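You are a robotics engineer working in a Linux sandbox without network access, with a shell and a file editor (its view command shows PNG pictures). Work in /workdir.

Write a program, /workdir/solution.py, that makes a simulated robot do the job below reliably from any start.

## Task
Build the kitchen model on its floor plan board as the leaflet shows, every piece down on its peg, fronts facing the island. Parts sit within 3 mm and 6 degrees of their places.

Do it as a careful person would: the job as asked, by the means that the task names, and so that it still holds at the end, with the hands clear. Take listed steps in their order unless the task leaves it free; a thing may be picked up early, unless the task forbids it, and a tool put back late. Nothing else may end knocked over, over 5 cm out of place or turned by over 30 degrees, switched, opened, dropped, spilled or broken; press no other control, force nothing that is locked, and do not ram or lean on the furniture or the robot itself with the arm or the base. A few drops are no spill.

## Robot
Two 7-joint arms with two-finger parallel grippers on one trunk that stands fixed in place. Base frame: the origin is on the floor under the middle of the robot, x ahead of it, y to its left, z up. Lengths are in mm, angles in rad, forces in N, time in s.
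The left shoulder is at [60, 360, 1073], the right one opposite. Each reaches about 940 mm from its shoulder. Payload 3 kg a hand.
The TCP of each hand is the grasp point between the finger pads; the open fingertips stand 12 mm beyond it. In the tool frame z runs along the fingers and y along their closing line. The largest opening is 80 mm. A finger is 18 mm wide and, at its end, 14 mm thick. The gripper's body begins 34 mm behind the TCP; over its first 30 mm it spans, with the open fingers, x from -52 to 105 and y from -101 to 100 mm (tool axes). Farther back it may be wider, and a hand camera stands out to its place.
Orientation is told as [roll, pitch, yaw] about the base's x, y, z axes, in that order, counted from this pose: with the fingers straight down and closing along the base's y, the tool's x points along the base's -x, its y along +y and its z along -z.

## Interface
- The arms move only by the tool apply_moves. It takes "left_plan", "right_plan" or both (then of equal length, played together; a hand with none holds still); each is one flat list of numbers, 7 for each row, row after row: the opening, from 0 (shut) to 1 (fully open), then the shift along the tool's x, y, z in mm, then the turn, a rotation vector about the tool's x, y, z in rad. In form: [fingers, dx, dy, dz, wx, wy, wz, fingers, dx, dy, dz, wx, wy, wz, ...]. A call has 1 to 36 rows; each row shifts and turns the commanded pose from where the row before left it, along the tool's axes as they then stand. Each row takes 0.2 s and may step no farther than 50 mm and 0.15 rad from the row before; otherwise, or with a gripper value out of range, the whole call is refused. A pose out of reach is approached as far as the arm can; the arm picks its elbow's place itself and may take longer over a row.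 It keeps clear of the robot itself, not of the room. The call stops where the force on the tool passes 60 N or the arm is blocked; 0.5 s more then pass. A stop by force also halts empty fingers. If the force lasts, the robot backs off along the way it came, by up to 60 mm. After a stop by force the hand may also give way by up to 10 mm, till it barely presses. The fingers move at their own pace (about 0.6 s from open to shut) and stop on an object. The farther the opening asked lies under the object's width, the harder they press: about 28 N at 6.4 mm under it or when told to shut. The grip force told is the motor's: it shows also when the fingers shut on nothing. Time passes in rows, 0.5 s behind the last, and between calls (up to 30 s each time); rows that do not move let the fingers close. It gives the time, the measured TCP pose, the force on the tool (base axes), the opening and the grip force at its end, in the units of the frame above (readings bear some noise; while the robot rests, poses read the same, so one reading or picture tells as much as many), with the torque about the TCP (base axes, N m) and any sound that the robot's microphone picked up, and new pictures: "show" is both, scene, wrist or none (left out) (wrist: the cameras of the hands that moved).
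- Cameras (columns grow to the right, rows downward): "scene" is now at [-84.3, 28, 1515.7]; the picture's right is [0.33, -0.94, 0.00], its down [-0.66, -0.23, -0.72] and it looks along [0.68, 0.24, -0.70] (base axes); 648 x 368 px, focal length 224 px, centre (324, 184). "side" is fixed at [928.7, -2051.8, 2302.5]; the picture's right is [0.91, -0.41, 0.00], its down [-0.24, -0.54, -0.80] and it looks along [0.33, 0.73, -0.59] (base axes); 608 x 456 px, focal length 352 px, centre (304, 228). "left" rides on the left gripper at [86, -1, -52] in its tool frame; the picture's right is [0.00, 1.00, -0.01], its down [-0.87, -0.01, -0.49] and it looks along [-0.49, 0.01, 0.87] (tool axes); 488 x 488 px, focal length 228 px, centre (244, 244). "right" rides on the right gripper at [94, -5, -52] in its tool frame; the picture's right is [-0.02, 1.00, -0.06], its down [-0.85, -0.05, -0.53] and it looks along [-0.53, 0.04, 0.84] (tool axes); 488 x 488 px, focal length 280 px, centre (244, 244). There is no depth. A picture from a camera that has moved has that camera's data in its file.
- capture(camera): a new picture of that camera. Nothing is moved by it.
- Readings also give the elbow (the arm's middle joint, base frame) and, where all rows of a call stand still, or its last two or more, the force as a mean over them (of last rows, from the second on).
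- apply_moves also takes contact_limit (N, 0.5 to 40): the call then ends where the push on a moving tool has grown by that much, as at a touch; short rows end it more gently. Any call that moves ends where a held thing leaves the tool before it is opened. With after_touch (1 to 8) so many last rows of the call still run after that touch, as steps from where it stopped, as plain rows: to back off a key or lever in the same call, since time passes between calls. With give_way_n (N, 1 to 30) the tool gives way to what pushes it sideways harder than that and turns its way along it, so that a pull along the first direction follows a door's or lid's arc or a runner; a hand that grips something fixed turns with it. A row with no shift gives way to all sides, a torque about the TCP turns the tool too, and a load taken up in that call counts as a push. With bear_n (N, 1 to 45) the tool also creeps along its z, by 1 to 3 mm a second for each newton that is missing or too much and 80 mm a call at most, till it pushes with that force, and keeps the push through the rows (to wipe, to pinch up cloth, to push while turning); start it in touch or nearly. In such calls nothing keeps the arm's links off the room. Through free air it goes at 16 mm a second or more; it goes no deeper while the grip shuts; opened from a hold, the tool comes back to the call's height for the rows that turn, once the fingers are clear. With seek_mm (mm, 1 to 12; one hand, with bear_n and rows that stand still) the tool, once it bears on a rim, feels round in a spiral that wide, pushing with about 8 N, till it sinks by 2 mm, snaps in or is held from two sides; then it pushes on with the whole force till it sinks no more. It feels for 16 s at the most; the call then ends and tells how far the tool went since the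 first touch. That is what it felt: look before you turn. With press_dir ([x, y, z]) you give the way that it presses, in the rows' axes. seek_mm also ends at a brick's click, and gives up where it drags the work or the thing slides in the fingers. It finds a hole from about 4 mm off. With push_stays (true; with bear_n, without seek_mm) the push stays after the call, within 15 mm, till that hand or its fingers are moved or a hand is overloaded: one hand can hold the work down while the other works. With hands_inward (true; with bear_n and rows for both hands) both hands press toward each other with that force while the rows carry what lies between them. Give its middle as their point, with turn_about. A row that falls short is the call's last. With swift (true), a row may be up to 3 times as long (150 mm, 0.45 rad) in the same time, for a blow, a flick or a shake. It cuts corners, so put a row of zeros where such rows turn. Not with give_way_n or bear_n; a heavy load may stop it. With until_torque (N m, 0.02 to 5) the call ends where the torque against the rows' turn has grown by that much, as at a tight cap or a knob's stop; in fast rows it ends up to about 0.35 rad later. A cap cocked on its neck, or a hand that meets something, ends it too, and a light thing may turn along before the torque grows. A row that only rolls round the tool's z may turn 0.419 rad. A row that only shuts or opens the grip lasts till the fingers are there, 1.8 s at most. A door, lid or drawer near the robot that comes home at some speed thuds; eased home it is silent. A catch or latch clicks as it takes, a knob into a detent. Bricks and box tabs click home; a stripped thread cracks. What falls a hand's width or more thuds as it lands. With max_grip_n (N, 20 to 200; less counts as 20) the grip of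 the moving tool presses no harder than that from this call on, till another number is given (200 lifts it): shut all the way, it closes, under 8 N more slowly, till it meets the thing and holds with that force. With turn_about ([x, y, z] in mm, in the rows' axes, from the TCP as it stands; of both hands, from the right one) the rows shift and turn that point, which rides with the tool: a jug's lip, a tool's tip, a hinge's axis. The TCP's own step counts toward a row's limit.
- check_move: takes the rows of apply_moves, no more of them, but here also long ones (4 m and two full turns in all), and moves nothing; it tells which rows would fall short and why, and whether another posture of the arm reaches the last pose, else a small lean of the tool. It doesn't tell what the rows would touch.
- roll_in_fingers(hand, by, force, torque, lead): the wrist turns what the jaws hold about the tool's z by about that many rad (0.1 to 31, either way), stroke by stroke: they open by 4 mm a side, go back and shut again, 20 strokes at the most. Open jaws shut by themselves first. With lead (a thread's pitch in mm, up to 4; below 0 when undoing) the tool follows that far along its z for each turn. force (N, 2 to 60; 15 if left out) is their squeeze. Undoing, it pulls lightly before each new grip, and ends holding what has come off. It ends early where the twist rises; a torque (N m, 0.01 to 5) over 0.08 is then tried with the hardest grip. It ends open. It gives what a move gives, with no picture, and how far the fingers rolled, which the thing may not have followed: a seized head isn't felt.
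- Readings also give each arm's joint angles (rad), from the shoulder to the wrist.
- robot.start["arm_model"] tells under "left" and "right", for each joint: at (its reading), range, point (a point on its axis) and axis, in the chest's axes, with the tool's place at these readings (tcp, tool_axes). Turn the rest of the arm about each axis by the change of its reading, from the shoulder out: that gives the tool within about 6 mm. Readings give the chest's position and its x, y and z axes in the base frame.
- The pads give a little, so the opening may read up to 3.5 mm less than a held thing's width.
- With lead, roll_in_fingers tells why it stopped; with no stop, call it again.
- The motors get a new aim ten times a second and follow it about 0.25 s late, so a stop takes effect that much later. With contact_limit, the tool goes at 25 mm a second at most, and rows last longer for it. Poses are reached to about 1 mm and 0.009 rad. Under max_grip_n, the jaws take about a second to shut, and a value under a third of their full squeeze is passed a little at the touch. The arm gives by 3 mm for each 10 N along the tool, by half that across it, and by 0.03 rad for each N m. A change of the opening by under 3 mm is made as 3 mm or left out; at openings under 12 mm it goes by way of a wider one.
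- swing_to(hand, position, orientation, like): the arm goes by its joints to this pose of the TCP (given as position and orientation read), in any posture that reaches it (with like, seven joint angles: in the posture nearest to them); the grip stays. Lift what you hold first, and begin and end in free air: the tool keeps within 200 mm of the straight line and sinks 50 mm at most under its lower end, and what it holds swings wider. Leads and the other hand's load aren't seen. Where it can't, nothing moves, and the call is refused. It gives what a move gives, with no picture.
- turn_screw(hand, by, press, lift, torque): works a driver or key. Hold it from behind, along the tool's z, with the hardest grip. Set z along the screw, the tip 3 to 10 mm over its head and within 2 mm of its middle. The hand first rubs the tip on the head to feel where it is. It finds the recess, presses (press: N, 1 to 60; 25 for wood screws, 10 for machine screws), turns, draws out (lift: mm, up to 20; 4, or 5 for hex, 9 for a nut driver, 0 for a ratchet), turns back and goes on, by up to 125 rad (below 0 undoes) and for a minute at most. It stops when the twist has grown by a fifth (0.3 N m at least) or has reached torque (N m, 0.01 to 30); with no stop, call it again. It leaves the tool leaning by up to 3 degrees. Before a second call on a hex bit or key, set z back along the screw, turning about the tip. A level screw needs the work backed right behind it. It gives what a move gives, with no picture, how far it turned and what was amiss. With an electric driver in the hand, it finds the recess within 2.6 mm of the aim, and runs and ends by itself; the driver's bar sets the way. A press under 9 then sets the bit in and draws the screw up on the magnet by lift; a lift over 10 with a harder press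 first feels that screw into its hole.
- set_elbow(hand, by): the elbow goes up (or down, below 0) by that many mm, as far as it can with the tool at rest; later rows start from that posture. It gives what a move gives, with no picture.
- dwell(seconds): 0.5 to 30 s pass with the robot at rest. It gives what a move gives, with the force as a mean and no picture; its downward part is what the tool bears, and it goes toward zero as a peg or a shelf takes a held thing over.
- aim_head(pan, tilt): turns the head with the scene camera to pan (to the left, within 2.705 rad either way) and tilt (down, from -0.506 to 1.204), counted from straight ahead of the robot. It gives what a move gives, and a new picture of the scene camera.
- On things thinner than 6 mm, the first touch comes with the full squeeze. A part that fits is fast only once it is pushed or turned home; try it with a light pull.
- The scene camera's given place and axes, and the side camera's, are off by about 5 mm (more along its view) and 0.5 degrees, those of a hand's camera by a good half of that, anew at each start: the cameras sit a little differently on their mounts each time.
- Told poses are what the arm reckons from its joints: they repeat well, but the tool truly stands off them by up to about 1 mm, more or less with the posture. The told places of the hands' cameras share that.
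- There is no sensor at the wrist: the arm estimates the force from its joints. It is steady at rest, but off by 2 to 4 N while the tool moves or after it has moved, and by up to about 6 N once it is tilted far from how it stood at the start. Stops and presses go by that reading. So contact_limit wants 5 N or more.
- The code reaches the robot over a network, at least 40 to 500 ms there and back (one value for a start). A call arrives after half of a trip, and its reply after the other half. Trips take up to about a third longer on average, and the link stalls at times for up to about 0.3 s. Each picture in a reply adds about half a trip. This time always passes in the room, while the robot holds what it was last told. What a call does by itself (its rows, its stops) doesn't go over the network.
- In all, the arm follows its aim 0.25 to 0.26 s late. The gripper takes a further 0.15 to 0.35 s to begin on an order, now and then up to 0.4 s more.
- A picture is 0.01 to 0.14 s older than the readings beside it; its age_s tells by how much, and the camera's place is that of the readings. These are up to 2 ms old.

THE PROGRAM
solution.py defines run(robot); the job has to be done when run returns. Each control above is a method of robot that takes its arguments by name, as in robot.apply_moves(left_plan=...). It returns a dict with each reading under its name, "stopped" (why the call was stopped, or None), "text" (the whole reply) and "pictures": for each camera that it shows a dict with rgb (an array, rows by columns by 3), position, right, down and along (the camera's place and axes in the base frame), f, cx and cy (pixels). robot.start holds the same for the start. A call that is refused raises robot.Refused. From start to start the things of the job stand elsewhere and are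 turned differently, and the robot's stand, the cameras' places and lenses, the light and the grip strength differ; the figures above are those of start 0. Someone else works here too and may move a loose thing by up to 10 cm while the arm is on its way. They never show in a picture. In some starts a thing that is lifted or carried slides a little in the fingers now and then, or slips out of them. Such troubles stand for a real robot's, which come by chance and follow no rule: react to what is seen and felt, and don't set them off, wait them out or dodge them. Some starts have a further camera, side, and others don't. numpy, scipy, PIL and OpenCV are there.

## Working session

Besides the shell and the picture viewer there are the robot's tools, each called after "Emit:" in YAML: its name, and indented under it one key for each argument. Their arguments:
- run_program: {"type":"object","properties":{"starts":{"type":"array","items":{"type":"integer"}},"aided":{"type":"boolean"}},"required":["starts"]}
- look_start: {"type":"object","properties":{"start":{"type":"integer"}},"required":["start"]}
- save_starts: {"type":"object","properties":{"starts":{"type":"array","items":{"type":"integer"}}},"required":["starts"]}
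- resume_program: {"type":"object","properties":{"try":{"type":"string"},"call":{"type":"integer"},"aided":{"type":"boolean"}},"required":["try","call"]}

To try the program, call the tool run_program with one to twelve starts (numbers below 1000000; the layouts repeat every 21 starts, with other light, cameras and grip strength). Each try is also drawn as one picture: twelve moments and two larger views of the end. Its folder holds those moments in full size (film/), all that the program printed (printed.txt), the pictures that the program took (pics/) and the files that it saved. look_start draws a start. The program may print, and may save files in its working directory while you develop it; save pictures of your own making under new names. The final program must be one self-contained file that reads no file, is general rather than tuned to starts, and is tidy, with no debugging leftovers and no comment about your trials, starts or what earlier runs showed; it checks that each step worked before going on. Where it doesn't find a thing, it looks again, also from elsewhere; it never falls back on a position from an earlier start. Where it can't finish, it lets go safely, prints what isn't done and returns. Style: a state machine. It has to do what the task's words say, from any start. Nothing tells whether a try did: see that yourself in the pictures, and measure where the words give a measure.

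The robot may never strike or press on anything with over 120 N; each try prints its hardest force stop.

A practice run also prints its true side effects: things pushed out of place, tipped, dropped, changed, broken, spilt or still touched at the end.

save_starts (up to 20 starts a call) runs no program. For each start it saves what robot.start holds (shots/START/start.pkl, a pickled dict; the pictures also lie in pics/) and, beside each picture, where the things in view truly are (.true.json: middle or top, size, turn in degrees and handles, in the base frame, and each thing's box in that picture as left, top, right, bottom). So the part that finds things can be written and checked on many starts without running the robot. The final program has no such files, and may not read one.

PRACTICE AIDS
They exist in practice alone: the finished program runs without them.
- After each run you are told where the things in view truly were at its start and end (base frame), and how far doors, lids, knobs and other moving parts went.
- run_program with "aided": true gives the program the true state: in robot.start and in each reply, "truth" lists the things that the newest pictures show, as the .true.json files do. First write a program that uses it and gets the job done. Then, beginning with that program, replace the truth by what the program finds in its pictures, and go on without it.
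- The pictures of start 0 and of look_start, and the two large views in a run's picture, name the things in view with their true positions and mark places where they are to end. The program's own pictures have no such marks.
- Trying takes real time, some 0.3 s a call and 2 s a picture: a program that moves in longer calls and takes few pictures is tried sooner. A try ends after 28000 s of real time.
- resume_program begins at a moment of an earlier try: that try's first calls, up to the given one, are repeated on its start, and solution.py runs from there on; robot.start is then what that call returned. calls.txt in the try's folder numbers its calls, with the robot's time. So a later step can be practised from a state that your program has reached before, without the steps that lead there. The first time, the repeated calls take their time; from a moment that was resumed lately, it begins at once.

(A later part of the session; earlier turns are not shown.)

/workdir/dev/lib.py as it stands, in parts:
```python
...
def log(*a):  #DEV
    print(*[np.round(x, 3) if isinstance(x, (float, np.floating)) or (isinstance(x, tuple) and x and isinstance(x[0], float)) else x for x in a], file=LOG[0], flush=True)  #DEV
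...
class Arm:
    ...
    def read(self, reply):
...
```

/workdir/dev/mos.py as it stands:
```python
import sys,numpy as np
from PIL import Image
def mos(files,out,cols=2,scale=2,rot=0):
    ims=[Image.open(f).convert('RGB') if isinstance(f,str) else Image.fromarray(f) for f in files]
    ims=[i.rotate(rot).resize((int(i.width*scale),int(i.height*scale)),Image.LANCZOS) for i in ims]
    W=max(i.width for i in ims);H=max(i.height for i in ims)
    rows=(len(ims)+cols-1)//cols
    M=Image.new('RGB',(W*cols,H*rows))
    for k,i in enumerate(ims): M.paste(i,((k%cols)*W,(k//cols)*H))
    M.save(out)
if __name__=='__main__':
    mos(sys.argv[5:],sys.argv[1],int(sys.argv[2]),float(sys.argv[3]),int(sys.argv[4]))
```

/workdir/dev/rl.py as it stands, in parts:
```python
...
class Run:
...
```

```bash
cd /workdir/dev; cat src/65_plan.py
```

```text
# ---------------------------------------------------------------- planning

STOP_COST, BLOCKER_COST = 4.0, 6.0      # of setting a piece down on the way, and of moving another one aside


@dataclasses.dataclass
class Move:
    """One pick and place or, with a stroke in place of a grip, the tipping of the wall."""

    name: str
    arm: Arm
    entry: np.ndarray           # the tool pose that the open fingers go down to
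    tool: np.ndarray            # the tool pose once they have shut
    opening: float
    width: float = 0.0
    grip: np.ndarray = None     # the tool pose in the piece's frame
    target: np.ndarray = None   # where the piece is set down, if not on its seat
    turn: np.ndarray = None     # how it is turned on its seat, if it fits in several ways
    stroke: np.ndarray = None   # tool poses, counted from the entry


class Planner:
    """Finds the next move for a piece. Its lists of grips hold the left arm's, then the right arm's."""

    def __init__(self, scene, arms):
        self.scene, self.arms = scene, arms
        self.grips = {name: Grips(name, scene.kit[name], scene.scale) for name in ORDER}
        self.setbacks = []      # hands and tool poses that didn't work out, each with a cost

    def rate(self, name, places, obstacles, among=True):
        among = np.split(np.broadcast_to(among, 2 * len(self.grips[name].poses)), 2)
        rated = [self.grips[name].rate(arm, places, obstacles, self.scene.floor, pick)
                 for arm, pick in zip(self.arms, among)]
        return (np.hstack([costs + self.reluctance(arm, tools) for arm, (costs, tools) in zip(self.arms, rated)]),
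                np.hstack([tools for _, tools in rated]))

    def reluctance(self, arm, tools):
        """What earlier setbacks add to the cost of the tool poses; too many rule them out."""
        total = sum((cost * ramp(np.linalg.norm((tools - tool) * [90, 90, 90, 1], axis=(-2, -1)), 40, 10)
                     for hand, tool, cost in self.setbacks if hand == arm.hand), np.zeros(tools.shape[:-2]))
        return np.where(total > 16, np.inf, total)

    def fixtures(self, name):
        """What will be in the way for certain when it is the piece's turn."""
        scene = self.scene
        return scene.things(name, *scene.loose()) + Boxes.union(
            scene.boxes(other, scene.seat(other)) for other in ORDER[:ORDER.index(name)] if other not in scene.seated)

    def picks(self, name, obstacles, tilting):
        """The cost of each grip where the piece is now, with the poses to go down to and to shut at."""
        T, grips = self.scene.poses[name], self.grips[name]
        costs, tools = (rows[0] for rows in self.rate(name, [T], obstacles))
        entries = tools.copy()
        for tilt in (-0.2, 0.2, -0.35, 0.35, -0.52, 0.52) if tilting else ():
            rated = [grips.rate_tilted(arm, T, tilt, obstacles, self.scene.floor) for arm in self.arms]
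            tilted, starts, ends = map(np.concatenate, zip(*rated))
            tilted += np.concatenate([self.reluctance(arm, part[1]) for arm, part in zip(self.arms, rated)])
            better = tilted < costs
            costs[better], entries[better], tools[better] = tilted[better], starts[better], ends[better]
        return costs, entries, tools

    def hindrance(self, name, points):
        """How much the piece, left at each point, would be in the way of those that come before it."""
        scene, total = self.scene, np.zeros(len(points))
        for other in ORDER[:ORDER.index(name)]:
            if other in scene.loose():
                for T in (scene.poses[other], scene.seat(other)):
                    higher = scene.floor + scene.kit[name].size[2] > scene.boxes(other, T).top() + 20
                    total += ramp(np.linalg.norm(points[:, :2] - T[:2, 3], axis=1), 165 if higher else 80, 60)
        return 2 * total

    def spots(self, name, count, staying):
        """Free points of the table or the board to set a piece down on, and a cost for each."""
        scene, shape = self.scene, self.scene.kit[name]
        radius = np.linalg.norm(shape.size[:2]) / 2
        half = np.array(TABLE_SIZE) / 2 - radius - 20
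        points = apply(scene.table, level_grid(-half, half, 15, 0)).reshape(-1, 3)
        points[:, 2] = scene.floor_at(points)
        rim = np.abs((np.abs(apply(inv(scene.board), points)[:, :2]) - scene.kit["board"].size[:2] / 2).max(1))
        things = scene.screens(name) + scene.boxes("board")[1:] + ROOM.at(scene.table)
        room = np.minimum(things.distances(points + 4 * UP), rim + 4) - radius
        heads = things.distances(points + (shape.size[2] + 36) * UP)
        tools = np.array([pose(point + shape.size[2] * UP, FINGERS_DOWN) for point in points])
        reach = sum(ramp(arm.span(tools), SPAN[1] + 60, SPAN[1] - 10) for arm in self.arms)
        detour = sum(np.linalg.norm(points - T[:3, 3], axis=1) for T in (scene.poses[name], scene.seat(name)))
        edge = ramp((np.abs(apply(inv(scene.table), points)[:, :2]) - half).max(1), -60, 0)
        costs = ramp(room, 35, 8) + edge + detour / 500 + staying * self.hindrance(name, points)
        order = np.where((room > 8) & (reach > 0), costs + 2 * ramp(heads, 120, 40) - reach, np.inf)
        for _ in range(count):
            i = order.argmin()
            if np.isfinite(order[i]):
                yield points[i], costs[i]
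            order[np.linalg.norm(points - points[i], axis=1) < 65] = np.inf

    def places(self, name, turns, count, avoid=None):
        """For each free point and each way to rest there: the piece's poses, turned all round, and their cost."""
        scene, shape = self.scene, self.scene.kit[name]
        others = scene.screens(name) + scene.boxes("board")[1:] + (avoid or Boxes()).grown(8)
        for (point, cost), R in itertools.product(self.spots(name, count, avoid is not None), turns):
            alike = turns_alike(name) if abs(R[2, 2]) > 0.99 else 1
            turned = [shape.resting(rot_z(yaw) @ R, point) for yaw in np.arange(0, 6.2 / alike, np.pi / 6)]
            nearby = others + scene.boxes("board")[:int(point[2] < scene.floor + 1)]
            turned = [T for T in turned if shape.boxes.at(T).gap(nearby, 10) > 8]
            if turned:
                yield turned, cost + STOP_COST

    def stops(self, name, turns, count, among, avoid):
        """Places to set a piece down at, the cost of each, and the cost of each grip there."""
        places, costs, rows = [], [], [np.zeros((0, 2 * len(self.grips[name].poses)))]
        for turned, cost in self.places(name, turns, count, avoid):
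            places, costs = places + turned, costs + [cost] * len(turned)
            rows.append(self.rate(name, turned, self.scene.things(name), among)[0])
        return places, np.array(costs), np.concatenate(rows)

    def route(self, name, picks, seats, avoid):
        """The first move of the cheapest way to the seat or, with boxes to avoid, to a place clear of them."""
        costs, entries, tools = picks
        to_go, targets = np.where(avoid is None, seats, np.inf), [None] * len(seats)
        handy = cheapest(costs) | cheapest(seats)
        for turns, count, among in (([np.eye(3)], 14, handy), (standing_turns(name), 5, True)):
            if (costs + to_go).min() < (7 if among is handy else np.inf):
                break
            places, extras, table = self.stops(name, turns, count, among, avoid)
            if not places:
                continue
            later = np.minimum((table + seats).min(1), table.min(1) + 2 * STOP_COST + 2)
            values = extras + np.where([avoid is not None and upright(T) for T in places], later, np.inf)
            for _ in range(3):
                values = np.minimum(values, (table + to_go).min(1) + extras)
                options = table + values[:, None]
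                for i in np.flatnonzero(options.min(0) < to_go):
                    to_go[i], targets[i] = options[:, i].min(), places[options[:, i].argmin()]
        i = (costs + to_go).argmin()
        log("route", name, costs[i], to_go[i])  #DEV
        return self.move(name, i, entries[i], tools[i], targets[i]) if np.isfinite(costs[i] + to_go[i]) else None

    def move(self, name, i, entry, tool, target):
        """The move with the grip of that number."""
        scene, grips = self.scene, self.grips[name]
        side, number = divmod(i, len(grips.poses))
        arm, width = self.arms[side], grips.widths[number]
        grip = min(grips.alike @ grips.poses[number], key=lambda grip: apart(scene.poses[name] @ grip, tool)[1])
        place = scene.seat(name) if target is None else target
        end = self.rate(name, [place], scene.things(name), np.arange(2 * len(grips.poses)) == i)[1][0, i] @ inv(grip)
        tilt = apart(scene.poses[name] @ grip, tool)[1]
        opening = (2 * abs(grips.far_edge(scene.poses[name], entry)[1]) + 8 if tilt > 0.1
                   else self.opening(name, arm, tool, width))
        log("move", name, arm.hand, "tool", tool[:3, 3], tool[:3, 2], width, opening, "grip", grip[:3, 3], "to", end[:3, 3], target is None, tilt)  #DEV
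        return Move(name, arm, entry, tool, opening, width, grip, None if target is None else end, inv(place) @ end)

    def opening(self, name, arm, tool, width):
        """How far the fingers have room to open round a piece."""
        room = arm.body(width + FINGER_PLAY)[:4].at(tool).gap(self.scene.screens(name) + ROOM.at(self.scene.table))
        return min(FULL_GAP, width + FINGER_PLAY + np.clip(room - 3, 0, 10))

    def has_room(self, move, tool):
        hand = move.arm.body(move.width + FINGER_PLAY - 2).at(tool) + move.arm.wrist_boxes(tool[None])
        return hand.gap(self.scene.things(move.name)) > -0.5 and move.arm.reaches(tool, -3)

    def approach(self, name, T, load):
        """The level shift that keeps a load best off its neighbours at a place, and the rise that takes it above them."""
        others = self.scene.screens(name)
        shifts = [np.zeros(3), *lifted(circle(6, sides=8), 0) @ self.scene.board[:3, :3].T]
        aside = max(shifts, key=lambda shift: load.at(pose(shift + 14 * UP)).gap(others, 7))
        near = self.scene.boxes(name, T).gaps(others, 25).min(0) < 22
        return aside, others[near].top() + 12 - self.scene.boxes(name, T).bottom() if near.any() else 0

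    def way_in(self, move):
        """The journey of the empty hand to above the piece."""
        body = move.arm.body(move.opening)
        above = move.arm.within_reach(shifted(move.entry, max(self.scene.rise_to_clear(body.at(move.entry)), 40) * UP))
        return Journey(above, body, self.scene.things() + self.scene.top(), (*move.arm.sweep(above, move.entry), move.tool),
                       self.scene.headroom())

    def goal(self, move, held):
        """The tool pose that has the held piece at its target."""
        return (self.scene.seat(move.name) @ move.turn if move.target is None else move.target) @ inv(held)

    def load(self, move, held):
        """The hand with the held piece, in the tool frame."""
        return move.arm.body(move.width) + self.scene.boxes(move.name, held)

    def sag(self, move, held, tool):
        """How far the held piece could slide down in the fingers at that tool pose."""
        return sag_of(self.scene.kit[move.name], held, -tool[2, :3])

    def lift(self, move, held, tool):
        return move.arm.within_reach(shifted(tool, (self.sag(move, held, tool) + 14) * UP))

    def way_over(self, move, held, high):
        """The journey of the held piece to just above its peg, or so high that it clears all even if it slides."""
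        scene, goal, load = self.scene, self.goal(move, held), self.load(move, held)
        aside, rise = self.approach(move.name, goal @ held, load.at(goal))
        height = peg_height(move.name) * scene.scale + 6
        if high:
            sag = self.sag(move, held, goal)
            height = max(rise, height) + max(sag, 12)
            load += scene.boxes(move.name, shifted(held, -sag * goal[2, :3])).grown(-3)
        hover = move.arm.within_reach(shifted(goal, aside + height * UP))
        return Journey(hover, load, scene.things(move.name) + scene.top(), (goal,))

    def feasible(self, move):
        """Rehearses a move; what the arm can't do is noted as a setback."""
        arm, joints = move.arm, move.arm.joints
        journeys = [(arm.aim, self.way_in(move))]
        if move.grip is not None:
            held = inv(move.grip)
            journeys.append((self.lift(move, held, move.tool), self.way_over(move, held, True)))
        for start, journey in journeys:
            joints = arm.rehearse(joints, start, journey)
            if joints is None:
                log("infeasible", six(journey.beyond[-1]))  #DEV
                self.setbacks.append((arm.hand, journey.beyond[-1], 30.0))
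                return False
        return True

    def refuge(self, move, held):
        """A place close by to set the held piece down at."""
        scene, name, options = self.scene, move.name, []
        now = move.arm.tool @ held
        for T, cost in self.places(name, standing_turns(name), 6):
            tools = (np.array(T)[:, None] @ self.grips[name].alike @ inv(held)).reshape(-1, 4, 4)
            for rise in (0, 5):
                costs = hand_costs(move.arm, shifted(tools, rise * UP), move.width + FINGER_PLAY, scene.things(name), scene.floor)
                costs += cost + rise + 3 * (not upright(T[0])) + self.reluctance(move.arm, tools)
                options.append((costs.min(), tools[costs.argmin()] @ held))
        cost, place = min(options, key=lambda option: option[0], default=(np.inf, now))
        if not np.isfinite(cost):
            raise Trouble(f"there is no place to set the {name} down")
        return place

    def push(self, arm, tools, stroke, gap, obstacles, cost, room):
        """A push at the wall that passes these tool poses: its cost, the move and the room that it needs."""
        cost += hand_costs(arm, tools, gap, obstacles, self.scene.floor).max() + self.reluctance(arm, tools[-1])
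        return (cost, Move("wall", arm, tools[0], tools[-1], gap, stroke=inv(tools[0]) @ stroke),
                room + arm.body(gap).at_each(tools) + arm.wrist_boxes(tools))

    def tippings(self, T, obstacles):
        """The pushes that tip the wall up from that pose, clear of the obstacles."""
        scene, options = self.scene, []
        for pivot, out, edge_cost in TIP_EDGES:
            pivot = scene.scale * np.array(pivot)
            tumble = Tumble(scene.kit["wall"], T, pivot, np.array(out), scene.floor_at(apply(T, pivot)))
            uneven, barred = (tumble.room.at(pose(rise * UP)).gap(obstacles) < 0 for rise in (1, 10))
            for arm, (gap, lean), finger, facing, roll in () if barred else itertools.product(
                    self.arms, TIP_HANDS, (-1, 1), (-1, 1), (0, 0.12, 0.28)):
                tools = tumble.tools(arm.body(gap), gap, lean, finger, facing, roll)
                if tools is not None and arm.reaches(tools).all():
                    cost = edge_cost + 4 * uneven + 5 * roll + 6 * abs(lean - 0.2)
                    options.append(self.push(arm, tools, tumble.pressed(tools), gap, obstacles, cost, tumble.room))
                    options[-1][1].note = arm.hand, pivot.round(), gap, lean, finger, facing, roll, bool(uneven), round(arm.span(tools).max())  #DEV
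        return [option for option in options if np.isfinite(option[0])]

    def shoves(self, T, obstacles):
        """The pushes that slide the wall to where it can be tipped up. Its rest may go along, but not far."""
        scene, shape, options = self.scene, self.scene.kit["wall"], []
        for out in QUARTERS[:, [0, 2, 1]]:
            way = -unit(T[:3, :3] @ out * [1, 1, 0])
            room = shape.boxes.at(shifted(T, SHOVE * way))
            later = [option[0] for option in self.tippings(shifted(T, SHOVE * way), obstacles)]
            start = apply(T, shape.middle * [1, 0, 1] + out * shape.size / 2) - 14 * way + 8 * UP
            for arm, facing in itertools.product(self.arms, (-1, 1)) if later and scene.may_shove(room, SHOVE * way) else ():
                tools = np.array([pose(start + length * way, fingers_down(facing * way)) for length in (0, SHOVE + 5)])
                options.append(self.push(arm, tools, tools[1:], 40.0, obstacles, min(later), room))
                options[-1][1].note = "shove", out, facing  #DEV
        return [option for option in options if np.isfinite(option[0])]

    def pushes(self, obstacles):
        T = self.scene.poses["wall"]
        return self.tippings(T, obstacles) or self.shoves(T, obstacles)

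    def tipping(self, waiting):
        """The next move towards tipping the wall up."""
        options = [(cost, move, self.touching(room, "wall"), room)
                   for cost, move, room in self.pushes(self.scene.things(*self.scene.loose()))]
        for _, move, names, room in sorted(options, key=lambda option: option[0] + BLOCKER_COST * len(option[2]))[:5]:
            log("tipping", _, move.note, names)  #DEV
            move = self.clearing([(names, room)], waiting) if names else move
            if move:
                return move
        return None

    def ease(self, name, obstacles):
        """The cost of the easiest way to get at a piece."""
        if name == "wall" and face_down(self.scene.poses[name]):
            return min((option[0] for option in self.pushes(obstacles)), default=np.inf)
        return self.picks(name, obstacles, False)[0].min()

    def blockers(self, name, costs, tools):
        """For the grips that the fewest loose pieces stand in the way of: those pieces and the room the hand needs."""
        scene, grips, options = self.scene, self.grips[name], {}
        for i in np.argsort(costs)[:min(150, np.isfinite(costs).sum())]:
            side, grip = divmod(i, len(grips.poses))
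            arm = self.arms[side]
            hand = arm.body(grips.widths[grip] + FINGER_PLAY).at(tools[i]) + arm.wrist_boxes(tools[i:i + 1])
            names = self.touching(hand, name)
            options.setdefault(names, (costs[i] + BLOCKER_COST * (len(names) + ("wall" in names)), names, hand))
        return [option[1:] for option in sorted(options.values(), key=lambda option: option[0])[:4]]

    def touching(self, boxes, name):
        return tuple(other for other in self.scene.loose() if other != name and self.scene.boxes(other).gap(boxes, 6) < 4)

    def clearing(self, options, waiting):
        """A move that takes a piece out of the room that a hand needs."""
        for names, room in options if len(waiting) < 4 else ():
            for name in names if not set(names) & set(waiting) else ():
                move = self.plan(name, room, waiting)
                if move:
                    return move
        return None

    def plan(self, name, avoid=None, waiting=()):
        """The next move towards seating a piece or, with boxes to avoid, towards leaving it clear of them."""
        scene, waiting = self.scene, (*waiting, name)
        things, fixed = scene.things(name), scene.things(name, *scene.loose())
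        seats = self.rate(name, [scene.seat(name)], things if avoid is None else self.fixtures(name))[0][0]
        if avoid is None:
            room = scene.boxes(name, scene.seat(name))
            if self.touching(room, name):
                return self.clearing([(self.touching(room, name), room)], waiting)
            if not np.isfinite(seats).any():
                costs, tools = self.rate(name, [scene.seat(name)], fixed)
                return self.clearing(self.blockers(name, costs[0], tools[0]), waiting)
        if name == "wall" and face_down(scene.poses[name]):
            return self.tipping(waiting)
        for tilting in (False, True):
            picks = self.picks(name, things, tilting)
            move = np.isfinite(picks[0]).any() and self.route(name, picks, seats, avoid)
            move = move or self.clearing(self.blockers(name, *self.picks(name, fixed, tilting)[:2]), waiting)
            if move:
                return move
        return None

    def proposal(self, via_table):
        """Frees what the next piece would shut in, then goes on with that piece, if wanted by way of a free place."""
        scene, name = self.scene, self.scene.next_piece()
        fixed = scene.things(*scene.loose())
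        built = fixed + scene.boxes(name, scene.seat(name))
        for other in scene.loose():
            if other != name and np.linalg.norm(scene.middle(other) - scene.seat(name)[:3, 3]) < 350:
                before, after = (self.ease(other, things) for things in (fixed, built))
                move = after > max(before + 1, 5) and self.plan(other, scene.boxes(other).grown(30))
                if move:
                    return move
        via_table &= upright(scene.poses[name])
        return via_table and self.plan(name, scene.boxes(name).grown(30)) or self.plan(name)

    def next_move(self, via_table=False):
        for _ in range(10):
            move = self.proposal(via_table)
            if not move or self.feasible(move):
                return move
        return None


def cheapest(costs, count=16):
    """Marks each arm's cheapest grips."""
    return np.concatenate([part <= np.sort(part)[count] for part in np.split(costs, 2)]) & np.isfinite(costs)
```

```bash
cd /workdir/dev; cat > tp.py <<'E'
import sys,re
for run in sys.argv[1:]:
    print('####',run)
    L=open(f'../runs/{run}/log.txt').read().split('\n')
    note='';cur=None;n=0
    for l in L:
        if l.startswith('tipping'): note=re.sub(r'array|\s+|\.(?=[,\]])','',l[8:])
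        if l.startswith('== TIP_UP'): cur=[l.split('=')[-1],note]; n+=1
        elif cur is not None:
            if l.startswith('=='):
                if n<=14: print(' '.join(cur))
                cur=None
            elif l.startswith('stroke'):
                f=l.split('[')[-1].strip(' ]').split(); cur.append('|%.0fN'%float(f[2]))
            elif 'TRUE moved wall' in l: cur.append('t'+l.split()[-1]+'y'+l.split()[-3][:-2])
            elif 'TROUBLE' in l: cur.append('TROUBLE')
E
python3 tp.py 014_start5 014_start8 014_start13 014_start14 014_start20 014_start21
```

```text
#### 014_start5
621.2 2.156('left',([27,-23,113]),80.0,0.2,1,1,0,False,614)() |0N |4N t90y-111 |4N t105y-111 |1N t136y-109 |1N t86y-108 |1N
686.9 2.973('left',([27,-23,113]),80.0,0.2,1,1,0,False,632)() |-1N |2N t90y-108 |5N t98y-108 |9N t115y-108 |0N t85y-103 |0N
743.5 2.668('left',([27,-23,113]),80.0,0.2,1,1,0,False,656)() |0N |3N t90y-103 |4N t105y-103 |1N t78y-89 |0N |-0N
800.1 4.19('left',([27,-23,113]),80.0,0.2,-1,-1,0.12,False,708)() |1N |6N t90y-88 |6N t104y-88 |9N t121y-88 |1N t78y-86 |1N
#### 014_start8
576.2 6.299('left',([-26,-22,110]),80.0,0.2,1,-1,0,True,696)() |-0N |6N t90y-2 |6N t90y-2 |7N t110y-2 |1N t78y-3 |3N
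631.3 3.264('left',([-26,-22,110]),80.0,0.2,1,-1,0,False,699)() |0N |5N t90y-4 |7N t98y-4 |1N t81y-5 |0N t78y-5 |1N
690.2 3.293('left',([-41,-22,110]),80.0,0.2,1,-1,0,False,694)() |2N |4N t90y-6 |6N t103y-6 |1N t78y-8 |1N |-2N
755.7 3.813('left',([-41,-22,110]),80.0,0.2,1,-1,0,False,706)() |1N |7N t90y-10 |5N t102y-10 |1N t86y-11 |0N t78y-11 |1N
#### 014_start13
642.5 0.49('left',([-47,-21,82]),80.0,0.2,-1,-1,0,False,619)() |1N t82y-170 |1N t90y-170 |5N t90y-170 |2N t86y-165 |-0N t78y-167 |-1N
697.1 1.009('left',([-47,-21,82]),80.0,0.2,1,1,0,False,629)() |-0N t85y-168 |3N t90y-168 |6N t90y-168 |-2N t78y-150 |-2N |-2N
746.2 0.569('left',([-47,-21,82]),80.0,0.2,-1,-1,0,False,601)() |0N t83y-151 |1N t90y-150 |5N t90y-150 |2N t90y-149 |-1N t78y-142 |-1N
799.2 0.801('left',([-47,-21,82]),80.0,0.2,1,1,0,False,593)() |-0N t85y-142 |4N t90y-142 |7N t90y-142 |-1N t78y-136 |-1N |-2N
848.3 0.935('left',([-47,-21,82]),80.0,0.2,-1,-1,0,False,587)() |-0N t85y-137 |4N t90y-137 |8N t90y-137 |-0N t84y-132 |-0N t78y-132 |-0N
897.5 1.277('left',([47,-21,82]),80.0,0.2,1,-1,0.12,False,451)() |-1N |1N t90y-131 |6N t90y-131 |-1N t80y-138 |0N |-2N
950.5 1.314('left',([47,-21,82]),80.0,0.2,-1,-1,0.12,False,504)() |-1N |2N t90y-138 |5N t90y-138 |-1N t91y-147 |-1N t78y-146 |-2N
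1013.8 0.597('left',([-47,-21,82]),80.0,0.2,-1,-1,0,False,638)() |0N t82y-147 |1N t90y-146 |6N t90y-146 |0N t90y-144 |-1N t78y-137 |-2N
1065.8 1.27('left',([-47,-21,82]),80.0,0.2,1,1,0,False,613)() |-0N t86y-138 |8N t90y-137 |7N t90y-137 |-2N t78y-129 |-1N |-2N
1119.9 1.176('left',([-47,-21,82]),80.0,0.2,-1,-1,0,False,595)() |0N t83y-129 |2N t90y-129 |4N t90y-129 |1N t90y-127 |-0N t78y-126 |-2N
1181.0 1.237('left',([47,-21,82]),80.0,0.2,-1,-1,0.12,False,548)() |0N |1N t90y-126 |4N t90y-126 |-1N t78y-133 |-1N t78y-132 |-1N
1235.6 1.405('left',([-47,-21,82]),80.0,0.1,-1,-1,0,False,616)() |-0N t84y-132 |3N t90y-132 |7N t90y-132 |-1N t78y-131 |-1N |-1N
1289.9 1.38('left',([-47,-21,82]),80.0,0.1,1,1,0,False,623)() |-1N t83y-131 |1N t90y-131 |4N t90y-131 |10N t90y-131 |-1N t90y-123 |-2N
#### 014_start14
519.9 2.801('left',([51,-23,89]),80.0,0.2,-1,-1,0.28,False,596)() |1N |6N |4N t90y-172 |-1N t78y-180 |0N t86y178 |0N
577.4 3.242('left',([51,-23,89]),80.0,0.2,-1,-1,0.28,False,617)() |0N |6N t90y178 |5N t90y178 |-0N t88y178 |-0N t86y179 |0N
635.7 3.897('left',([51,-23,89]),80.0,0.2,-1,-1,0.28,False,635)() |1N |8N |6N t90y180 |0N t92y175 |0N t86y178 |-0N
698.9 3.71('left',([51,-23,89]),80.0,0.2,1,-1,0.28,False,646)() |1N |6N TROUBLE
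746.5 3.901('left',([51,-23,89]),0.0,0.45,-1,-1,0.12,False,650)() |3N t90y177 |9N TROUBLE
788.5 4.946('left',([51,-23,89]),80.0,0.2,-1,-1,0.28,False,644)() |3N t90y178 |10N TROUBLE
873.7 8.62('left',([51,-23,89]),80.0,0.2,1,-1,0.28,False,636)() |3N t90y179 |8N |11N t90y179 TROUBLE
927.6 4.161('left',([51,-23,89]),80.0,0.2,-1,-1,0.28,False,591)() |1N |6N |4N t90y178 |0N t83y168 |-1N t96y163 |-0N
#### 014_start20
624.3 0.837('left',([-46,-21,82]),80.0,0.1,-1,-1,0,False,691)() |2N |7N |6N t90y170 |8N t90y170 |1N t87y-173 |0N
694.4 1.144('left',([-46,-21,82]),80.0,0.2,-1,-1,0.12,False,675)() |1N |5N |5N t90y-173 |7N t90y-173 |1N t87y-163 |0N
760.0 2.544('left',([-46,-21,82]),80.0,0.2,-1,-1,0.28,False,667)() |2N |8N |7N t90y-164 |7N t90y-164 |2N t78y-149 |1N
857.3 0.59('left',([-46,-21,82]),80.0,0.2,-1,-1,0,False,624)() |3N t83y-149 |6N t90y-149 |1N t78y-149 |3N |2N |1N
919.3 0.855('left',([-46,-21,82]),80.0,0.2,1,1,0,False,625)() |2N |3N t90y-149 |1N t78y-149 |1N |2N |2N
976.5 2.077('left',([-46,-21,82]),80.0,0.2,-1,-1,0,False,626)() |2N |7N t90y-150 |1N t78y-150 |1N |2N |0N
1037.3 2.178('left',([-25,-21,102]),80.0,0.2,-1,1,0,False,573)() |1N |10N t93y-149 |10N t118y-149 |1N t78y-156 |1N |-1N
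1101.8 0.658('left',([-46,-21,82]),80.0,0.2,-1,-1,0,False,641)() |1N t84y-156 |2N t90y-156 |6N t90y-156 |6N t90y-156 |3N t78y-153 |0N
1202.1 0.865('left',([-46,-21,82]),80.0,0.2,1,1,0,False,637)() |2N |1N t89y-153 |0N t78y-154 |1N |2N |4N
1288.7 2.069('left',([-46,-21,82]),80.0,0.2,-1,-1,0,False,639)() |2N t83y-154 |1N t90y-154 |6N t90y-154 |1N t78y-153 |2N |0N
1359.2 2.356('left',([-25,-21,102]),80.0,0.2,-1,1,0,False,584)() |2N |14N t94y-153 |10N t118y-153 |2N t76y-140 |2N |1N
1456.9 0.655('left',([-46,-21,82]),80.0,0.2,-1,-1,0,False,611)() |2N |2N t86y-139 |2N t76y-139 |2N |1N |-0N
1528.7 0.75('left',([-46,-21,82]),80.0,0.2,1,1,0,False,608)() |2N |3N t86y-138 |6N t90y-138 |6N t90y-138 |2N t78y-132 |0N
1601.1 1.408('left',([-46,-21,82]),80.0,0.2,1,-1,0.12,False,647)() |1N |4N t90y-132 |6N t90y-132 |7N t90y-132 |2N t78y-122 |0N
#### 014_start21
322.9 4.995('shove',([0,0,1]),1)() |1N |2N t97y55 |2N |2N |2N |2N
372.0 4.366('left',([-25,-21,105]),80.0,0.1,1,-1,0.12,False,706)() |3N |3N t112y54 |3N t121y53 |-0N t98y53 |3N |1N
459.2 6.748('left',([-39,-21,105]),80.0,0.1,1,-1,0.12,False,700)() |1N |3N t110y49 |5N t128y49 |2N t98y53 |2N |1N
811.6 3.831('shove',([-1,0,0]),1)() |1N |1N t98y52 |1N |1N |1N |1N
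861.6 2.3('shove',([-1,0,0]),-1)() |2N |1N t96y53 |1N |1N |1N |1N
904.3 1.963('left',([-48,-21,84]),80.0,0.1,-1,-1,0,False,687)() |1N |10N TROUBLE
949.1 3.487('left',([-48,-21,84]),80.0,0.2,-1,-1,0.28,False,635)() |1N |9N TROUBLE
995.9 8.322('left',([-48,-21,84]),80.0,0.2,-1,-1,0.28,False,628)() |3N |8N TROUBLE
1041.7 4.276('shove',([-1,0,0]),1)() |1N |1N t100y45 |1N |1N |1N |1N
1089.7 11.182('left',([-48,-21,84]),80.0,0.2,-1,-1,0.28,False,647)() |0N |7N TROUBLE
1131.3 16.192('left',([-48,-21,84]),80.0,0.2,-1,-1,0.28,False,639)() |3N |5N t102y43 TROUBLE
```

```bash
cd /workdir/dev; P=../runs/014_start5/pics; python3 mos.py /tmp/m.png 3 1 180 $P/365_left.png $P/367_left.png $P/369_left.png $P/371_left.png $P/373_left.png $P/375_left.png
```

```text
Traceback (most recent call last):
  File "/workdir/dev/mos.py", line 12, in <module>
    mos(sys.argv[5:],sys.argv[1],int(sys.argv[2]),float(sys.argv[3]),int(sys.argv[4]))
    ~~~^^^^^^^^^^^^^^^^^^^^^^^^^^^^^^^^^^^^^^^^^^^^^^^^^^^^^^^^^^^^^^^^^^^^^^^^^^^^^^^
  File "/workdir/dev/mos.py", line 4, in mos
    ims=[Image.open(f).convert('RGB') if isinstance(f,str) else Image.fromarray(f) for f in files]
         ~~~~~~~~~~^^^
FileNotFoundError: [Errno 2] No such file or directory: '../runs/014_start5/pics/367_left.png'
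```

```bash
cd /workdir/dev; cat rl.py; cat src/01_dev.py; ls ../runs/014_start5/pics | tail -40 | tr '\n' ' '
```

```text
"""load a run's shots"""
from lib import *
import pickle,glob
from PIL import Image
from mos import mos
class Run:
    def __init__(s,name):
        s.d=sorted(glob.glob('/workdir/runs/'+name))[-1];f=open(s.d+'/shots.pkl','rb');s.start=pickle.load(f);s.m={}
        try:
            while 1: m=pickle.load(f);s.m[m['n']]=m
        except (EOFError,pickle.UnpicklingError): pass
        fs=sorted((f for f in glob.glob(s.d+'/pics/*.png') if not f.split('/')[-1].startswith('000_')),key=lambda f:int(f.split('/')[-1].split('_')[0]));s.f=dict(zip(s.m,fs[2:]))
    def scene(s,n):
        m=s.m[n]['scene'];S=Scene(m['table'],m['poses']['board'],m['scale']);S.table=m['table'];S.leaflet=m['leaflet'];S.poses=dict(m['poses']);S.seated=list(m['seated']);return S
    def pic(s,n):
        m=s.m[n];T=m['told']
        return dict(rgb=np.array(Image.open(s.f[n]).convert('RGB')),position=T[:3,3],right=T[:3,0],down=T[:3,1],along=T[:3,2],f=m['f'],cx=m['centre'][0]+.5,cy=m['centre'][1]+.5)
    def shot(s,n):
        m=s.m[n];b=Boxes();b.__dict__.update(m['blockers']);sh=Shot(s.pic(n),m['mount'],m['tool'],b);sh.n=n
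        if m['scene']: S=s.scene(n);sh.balance(S.table,S.screens()+S.boxes('board')[:1])
        return sh
    def ns(s,a=0,b=1e9): return [n for n in s.m if a<=n<=b]
    def shots(s,a,b): return [s.shot(n) for n in s.ns(a,b)]
    def truth(s,n): return {TRUE_NAMES.get(t['name'],t['name']):t for t in s.m[n]['truth']}
    def capture(s,camera):
        n=[n for n in s.m if s.m[n]['cam']==camera][0];p=s.pic(n)
        R=Rotation.from_euler("xyz",s.start[camera+"_orientation"]).as_matrix()@FINGERS_DOWN
        T=pose(s.start[camera+'_position'],R)@inv(s.m[n]['tool']);p['position']=apply(T,p['position'])
        for k in('right','down','along'):p[k]=T[:3,:3]@p[k]
        return dict(pictures={camera:p})
    def arms(s): return [Arm(s,h) for h in HANDS]
def over(shot,items,c=None,half=None,size=360,S=None):
    """items: (shape,T,colour); crop round c"""
    if c is None: p=shot.centre;r=244
    else: p=shot.project(np.array(c,float));r=half*shot.f/apply(inv(shot.camera),c)[2]
    k=size/2/r;M=np.array([[k,0,size/2-k*p[0]],[0,k,size/2-k*p[1]]])
    im=cv2.warpAffine(shot.rgb,M,(size,size),flags=cv2.INTER_CUBIC)
    for shape,T,col,*bl in items:
        for q in outline_in(shot,shape,T,bl[0] if bl else Boxes())[2]: cv2.circle(im,tuple(np.int32(np.round((q-p)*k+size/2)).tolist()),1,col,-1)
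    im=im[::-1,::-1].copy();cv2.putText(im,str(getattr(shot,'n','')),(3,14),0,.5,(255,255,0));return im
def show(R,ns,name=None,half=60,size=360,cols=4,draw=True,c=None):
    ims=[]
    for n in ns:
        S=R.scene(n);sh=R.shot(n)
        it=[(S.kit[k],T,(0,255,0) if k==name else (0,160,255),S.screens(k)) for k,T in S.poses.items() if draw and (k==name or draw==2)]
        ims.append(over(sh,it,c if c is not None else S.middle(name) if name in S.poses else None,half,size))
    mos(ims,'/tmp/o.png',cols,1)
def recal(R):
    """replace the mounts by the present calibration"""
    import lib
    shots=[R.shot(n) for n in R.ns()[4:16]];S=R.scene(R.ns()[5]);M={h:np.zeros(6) for h in HANDS}
    for s in shots: s.mount=M[R.m[s.n]['cam']]
    B,sc=fit_board(shots,S.board,S.scale,(8,6,4));B,sc=fit_board(shots,B,sc,CALIBRATION_REACHES,list(M.values()))
    for m in R.m.values(): m['mount']=M[m['cam']]
    return B,sc
import sys, time, pickle  #DEV
np.set_printoptions(precision=2, suppress=True, linewidth=200)  #DEV
CAP = 2700; LOG = [sys.stdout]; SPY = [None]  #DEV
def log(*a):  #DEV
    print(*[np.round(x, 3) if isinstance(x, (float, np.floating)) or (isinstance(x, tuple) and x and isinstance(x[0], float)) else x for x in a], file=LOG[0], flush=True)  #DEV
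def six(T):  #DEV
    return np.concatenate([T[:3, 3], np.degrees(rotvec(T[:3, :3]))])  #DEV
TRUE_NAMES={"corner block":"corner","narrow cabinet block":"narrow cabinet","drawer block":"drawers","dishwasher block":"dishwasher","sink block":"sink","wide cabinet block":"wide cabinet","microwave block":"microwave","fridge block":"fridge","oven block":"oven","pantry block":"pantry","cupboard wall block":"wall","island block":"island","model island slab":"slab","hob block":"hob","model bowl piece":"bowl","model stool piece":"stool","peg rest":"rest","floor plan board":"board"}  #DEV
class Spy:  #DEV
    def __init__(s, r): s.r = r; s.T = {}; s.now = []; s.n = 0; s.file = open('shots.pkl', 'wb'); s.note(r.start); pickle.dump({k: v for k, v in r.start.items() if k != 'pictures'}, s.file)  #DEV
    def note(s, rep):  #DEV
        if rep.get('pictures'): s.now = rep.get('truth', [])  #DEV
        for t in rep.get('truth', []) if rep.get('pictures') else []:  #DEV
            n = TRUE_NAMES.get(t['name'])  #DEV
            if n and n != 'stool':  #DEV
                o = s.T.get(n); s.T[n] = t  #DEV
                if o and (np.linalg.norm(np.subtract(o['centre'], t['centre'])) > 2.5 or abs(o['tilt'] - t['tilt']) > 3): log('  TRUE moved', n, o['centre'], '->', t['centre'], o['yaw'], '->', t['yaw'], 'tilt', t['tilt'])  #DEV
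    def __getattr__(s, k):  #DEV
        v = getattr(s.r, k)  #DEV
        if k in ('start', 'Refused'): return v  #DEV
        def f(**kw):  #DEV
            s.n += 1; rep = v(**kw); s.note(rep); s.cam = kw.get('camera'); return rep  #DEV
        return f  #DEV
def spy(robot):  #DEV
    LOG[0] = open('log.txt', 'w'); SPY[0] = Spy(robot); return SPY[0]  #DEV
def record(scene, shot):  #DEV
    s = SPY[0]  #DEV
    if s: log('  pic', s.n, s.cam); pickle.dump(dict(n=s.n, cam=s.cam, told=shot.told, f=shot.f, centre=shot.centre, mount=shot.mount.copy(), tool=shot.tool, blockers=shot.blockers.__dict__, truth=s.now, scene=scene and dict(table=scene.table, scale=scene.scale, leaflet=scene.leaflet, poses=dict(scene.poses), seated=list(scene.seated))), s.file); s.file.flush()  #DEV
def compare(scene, names):  #DEV
    s = SPY[0]  #DEV
    for n in names if s else ():  #DEV
        ts = [t for t in s.now if TRUE_NAMES.get(t['name']) == 'stool'] if n in STOOLS else [s.T[n]] if n in s.T else []  #DEV
        if ts and n in scene.poses:  #DEV
            c = scene.middle(n); t = min(ts, key=lambda t: np.linalg.norm(c - t['centre'])); m = turns_alike(n)  #DEV
            log('  ERR' if t in s.now else '  err(old)', n, (c - t['centre']).round(1), 'yaw', round(np.degrees(wrap((yaw_of(scene.poses[n]) - np.radians(t['yaw'])) * m) / m) * (m < 3), 1), 'tilt', round(np.degrees(np.arccos(min(1, scene.poses[n][2, 2]))), 1), t['tilt'])  #DEV
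def report():  #DEV
    import resource; log('cpu', time.process_time(), resource.getrusage(0).ru_maxrss // 1024)  #DEV
676_left.json 676_left.png 679_left.json 679_left.png 682_left.json 682_left.png 686_left.json 686_left.png 689_left.json 689_left.png 692_left.json 692_left.png 695_left.json 695_left.png 698_left.json 698_left.png 701_left.json 701_left.png 704_left.json 704_left.png 707_left.json 707_left.png 710_left.json 710_left.png 713_left.json 713_left.png 716_left.json 716_left.png 719_left.json 719_left.png 723_left.json 723_left.png 726_left.json 726_left.png 729_left.json 729_left.png 732_left.json 732_left.png 735_left.json 735_left.png 
```

```bash
cd /workdir/dev; cat > tq.py <<'E'
import sys,re
from rl import *
def attempts(run):
    out=[];cur=None
    for l in open(f'../runs/{run}/log.txt'):
        if l.startswith('== TIP_UP'): cur=[];out.append(cur)
        elif l.startswith('=='): cur=None
        elif cur is not None and l.startswith('  pic'): cur.append(int(l.split()[1]))
    return out
if __name__=='__main__':
    ims=[];cols=0
    for a in sys.argv[1:]:
        run,k=a.split(':');R=Run(run);ns=attempts(run)[int(k)];cols=max(cols,len(ns))
        ims+=[R.f[n] for n in ns]
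    mos(ims,'/tmp/m.png',4,0.85,180)
E
python3 tq.py 014_start5:0
```

```text
(no output)
```

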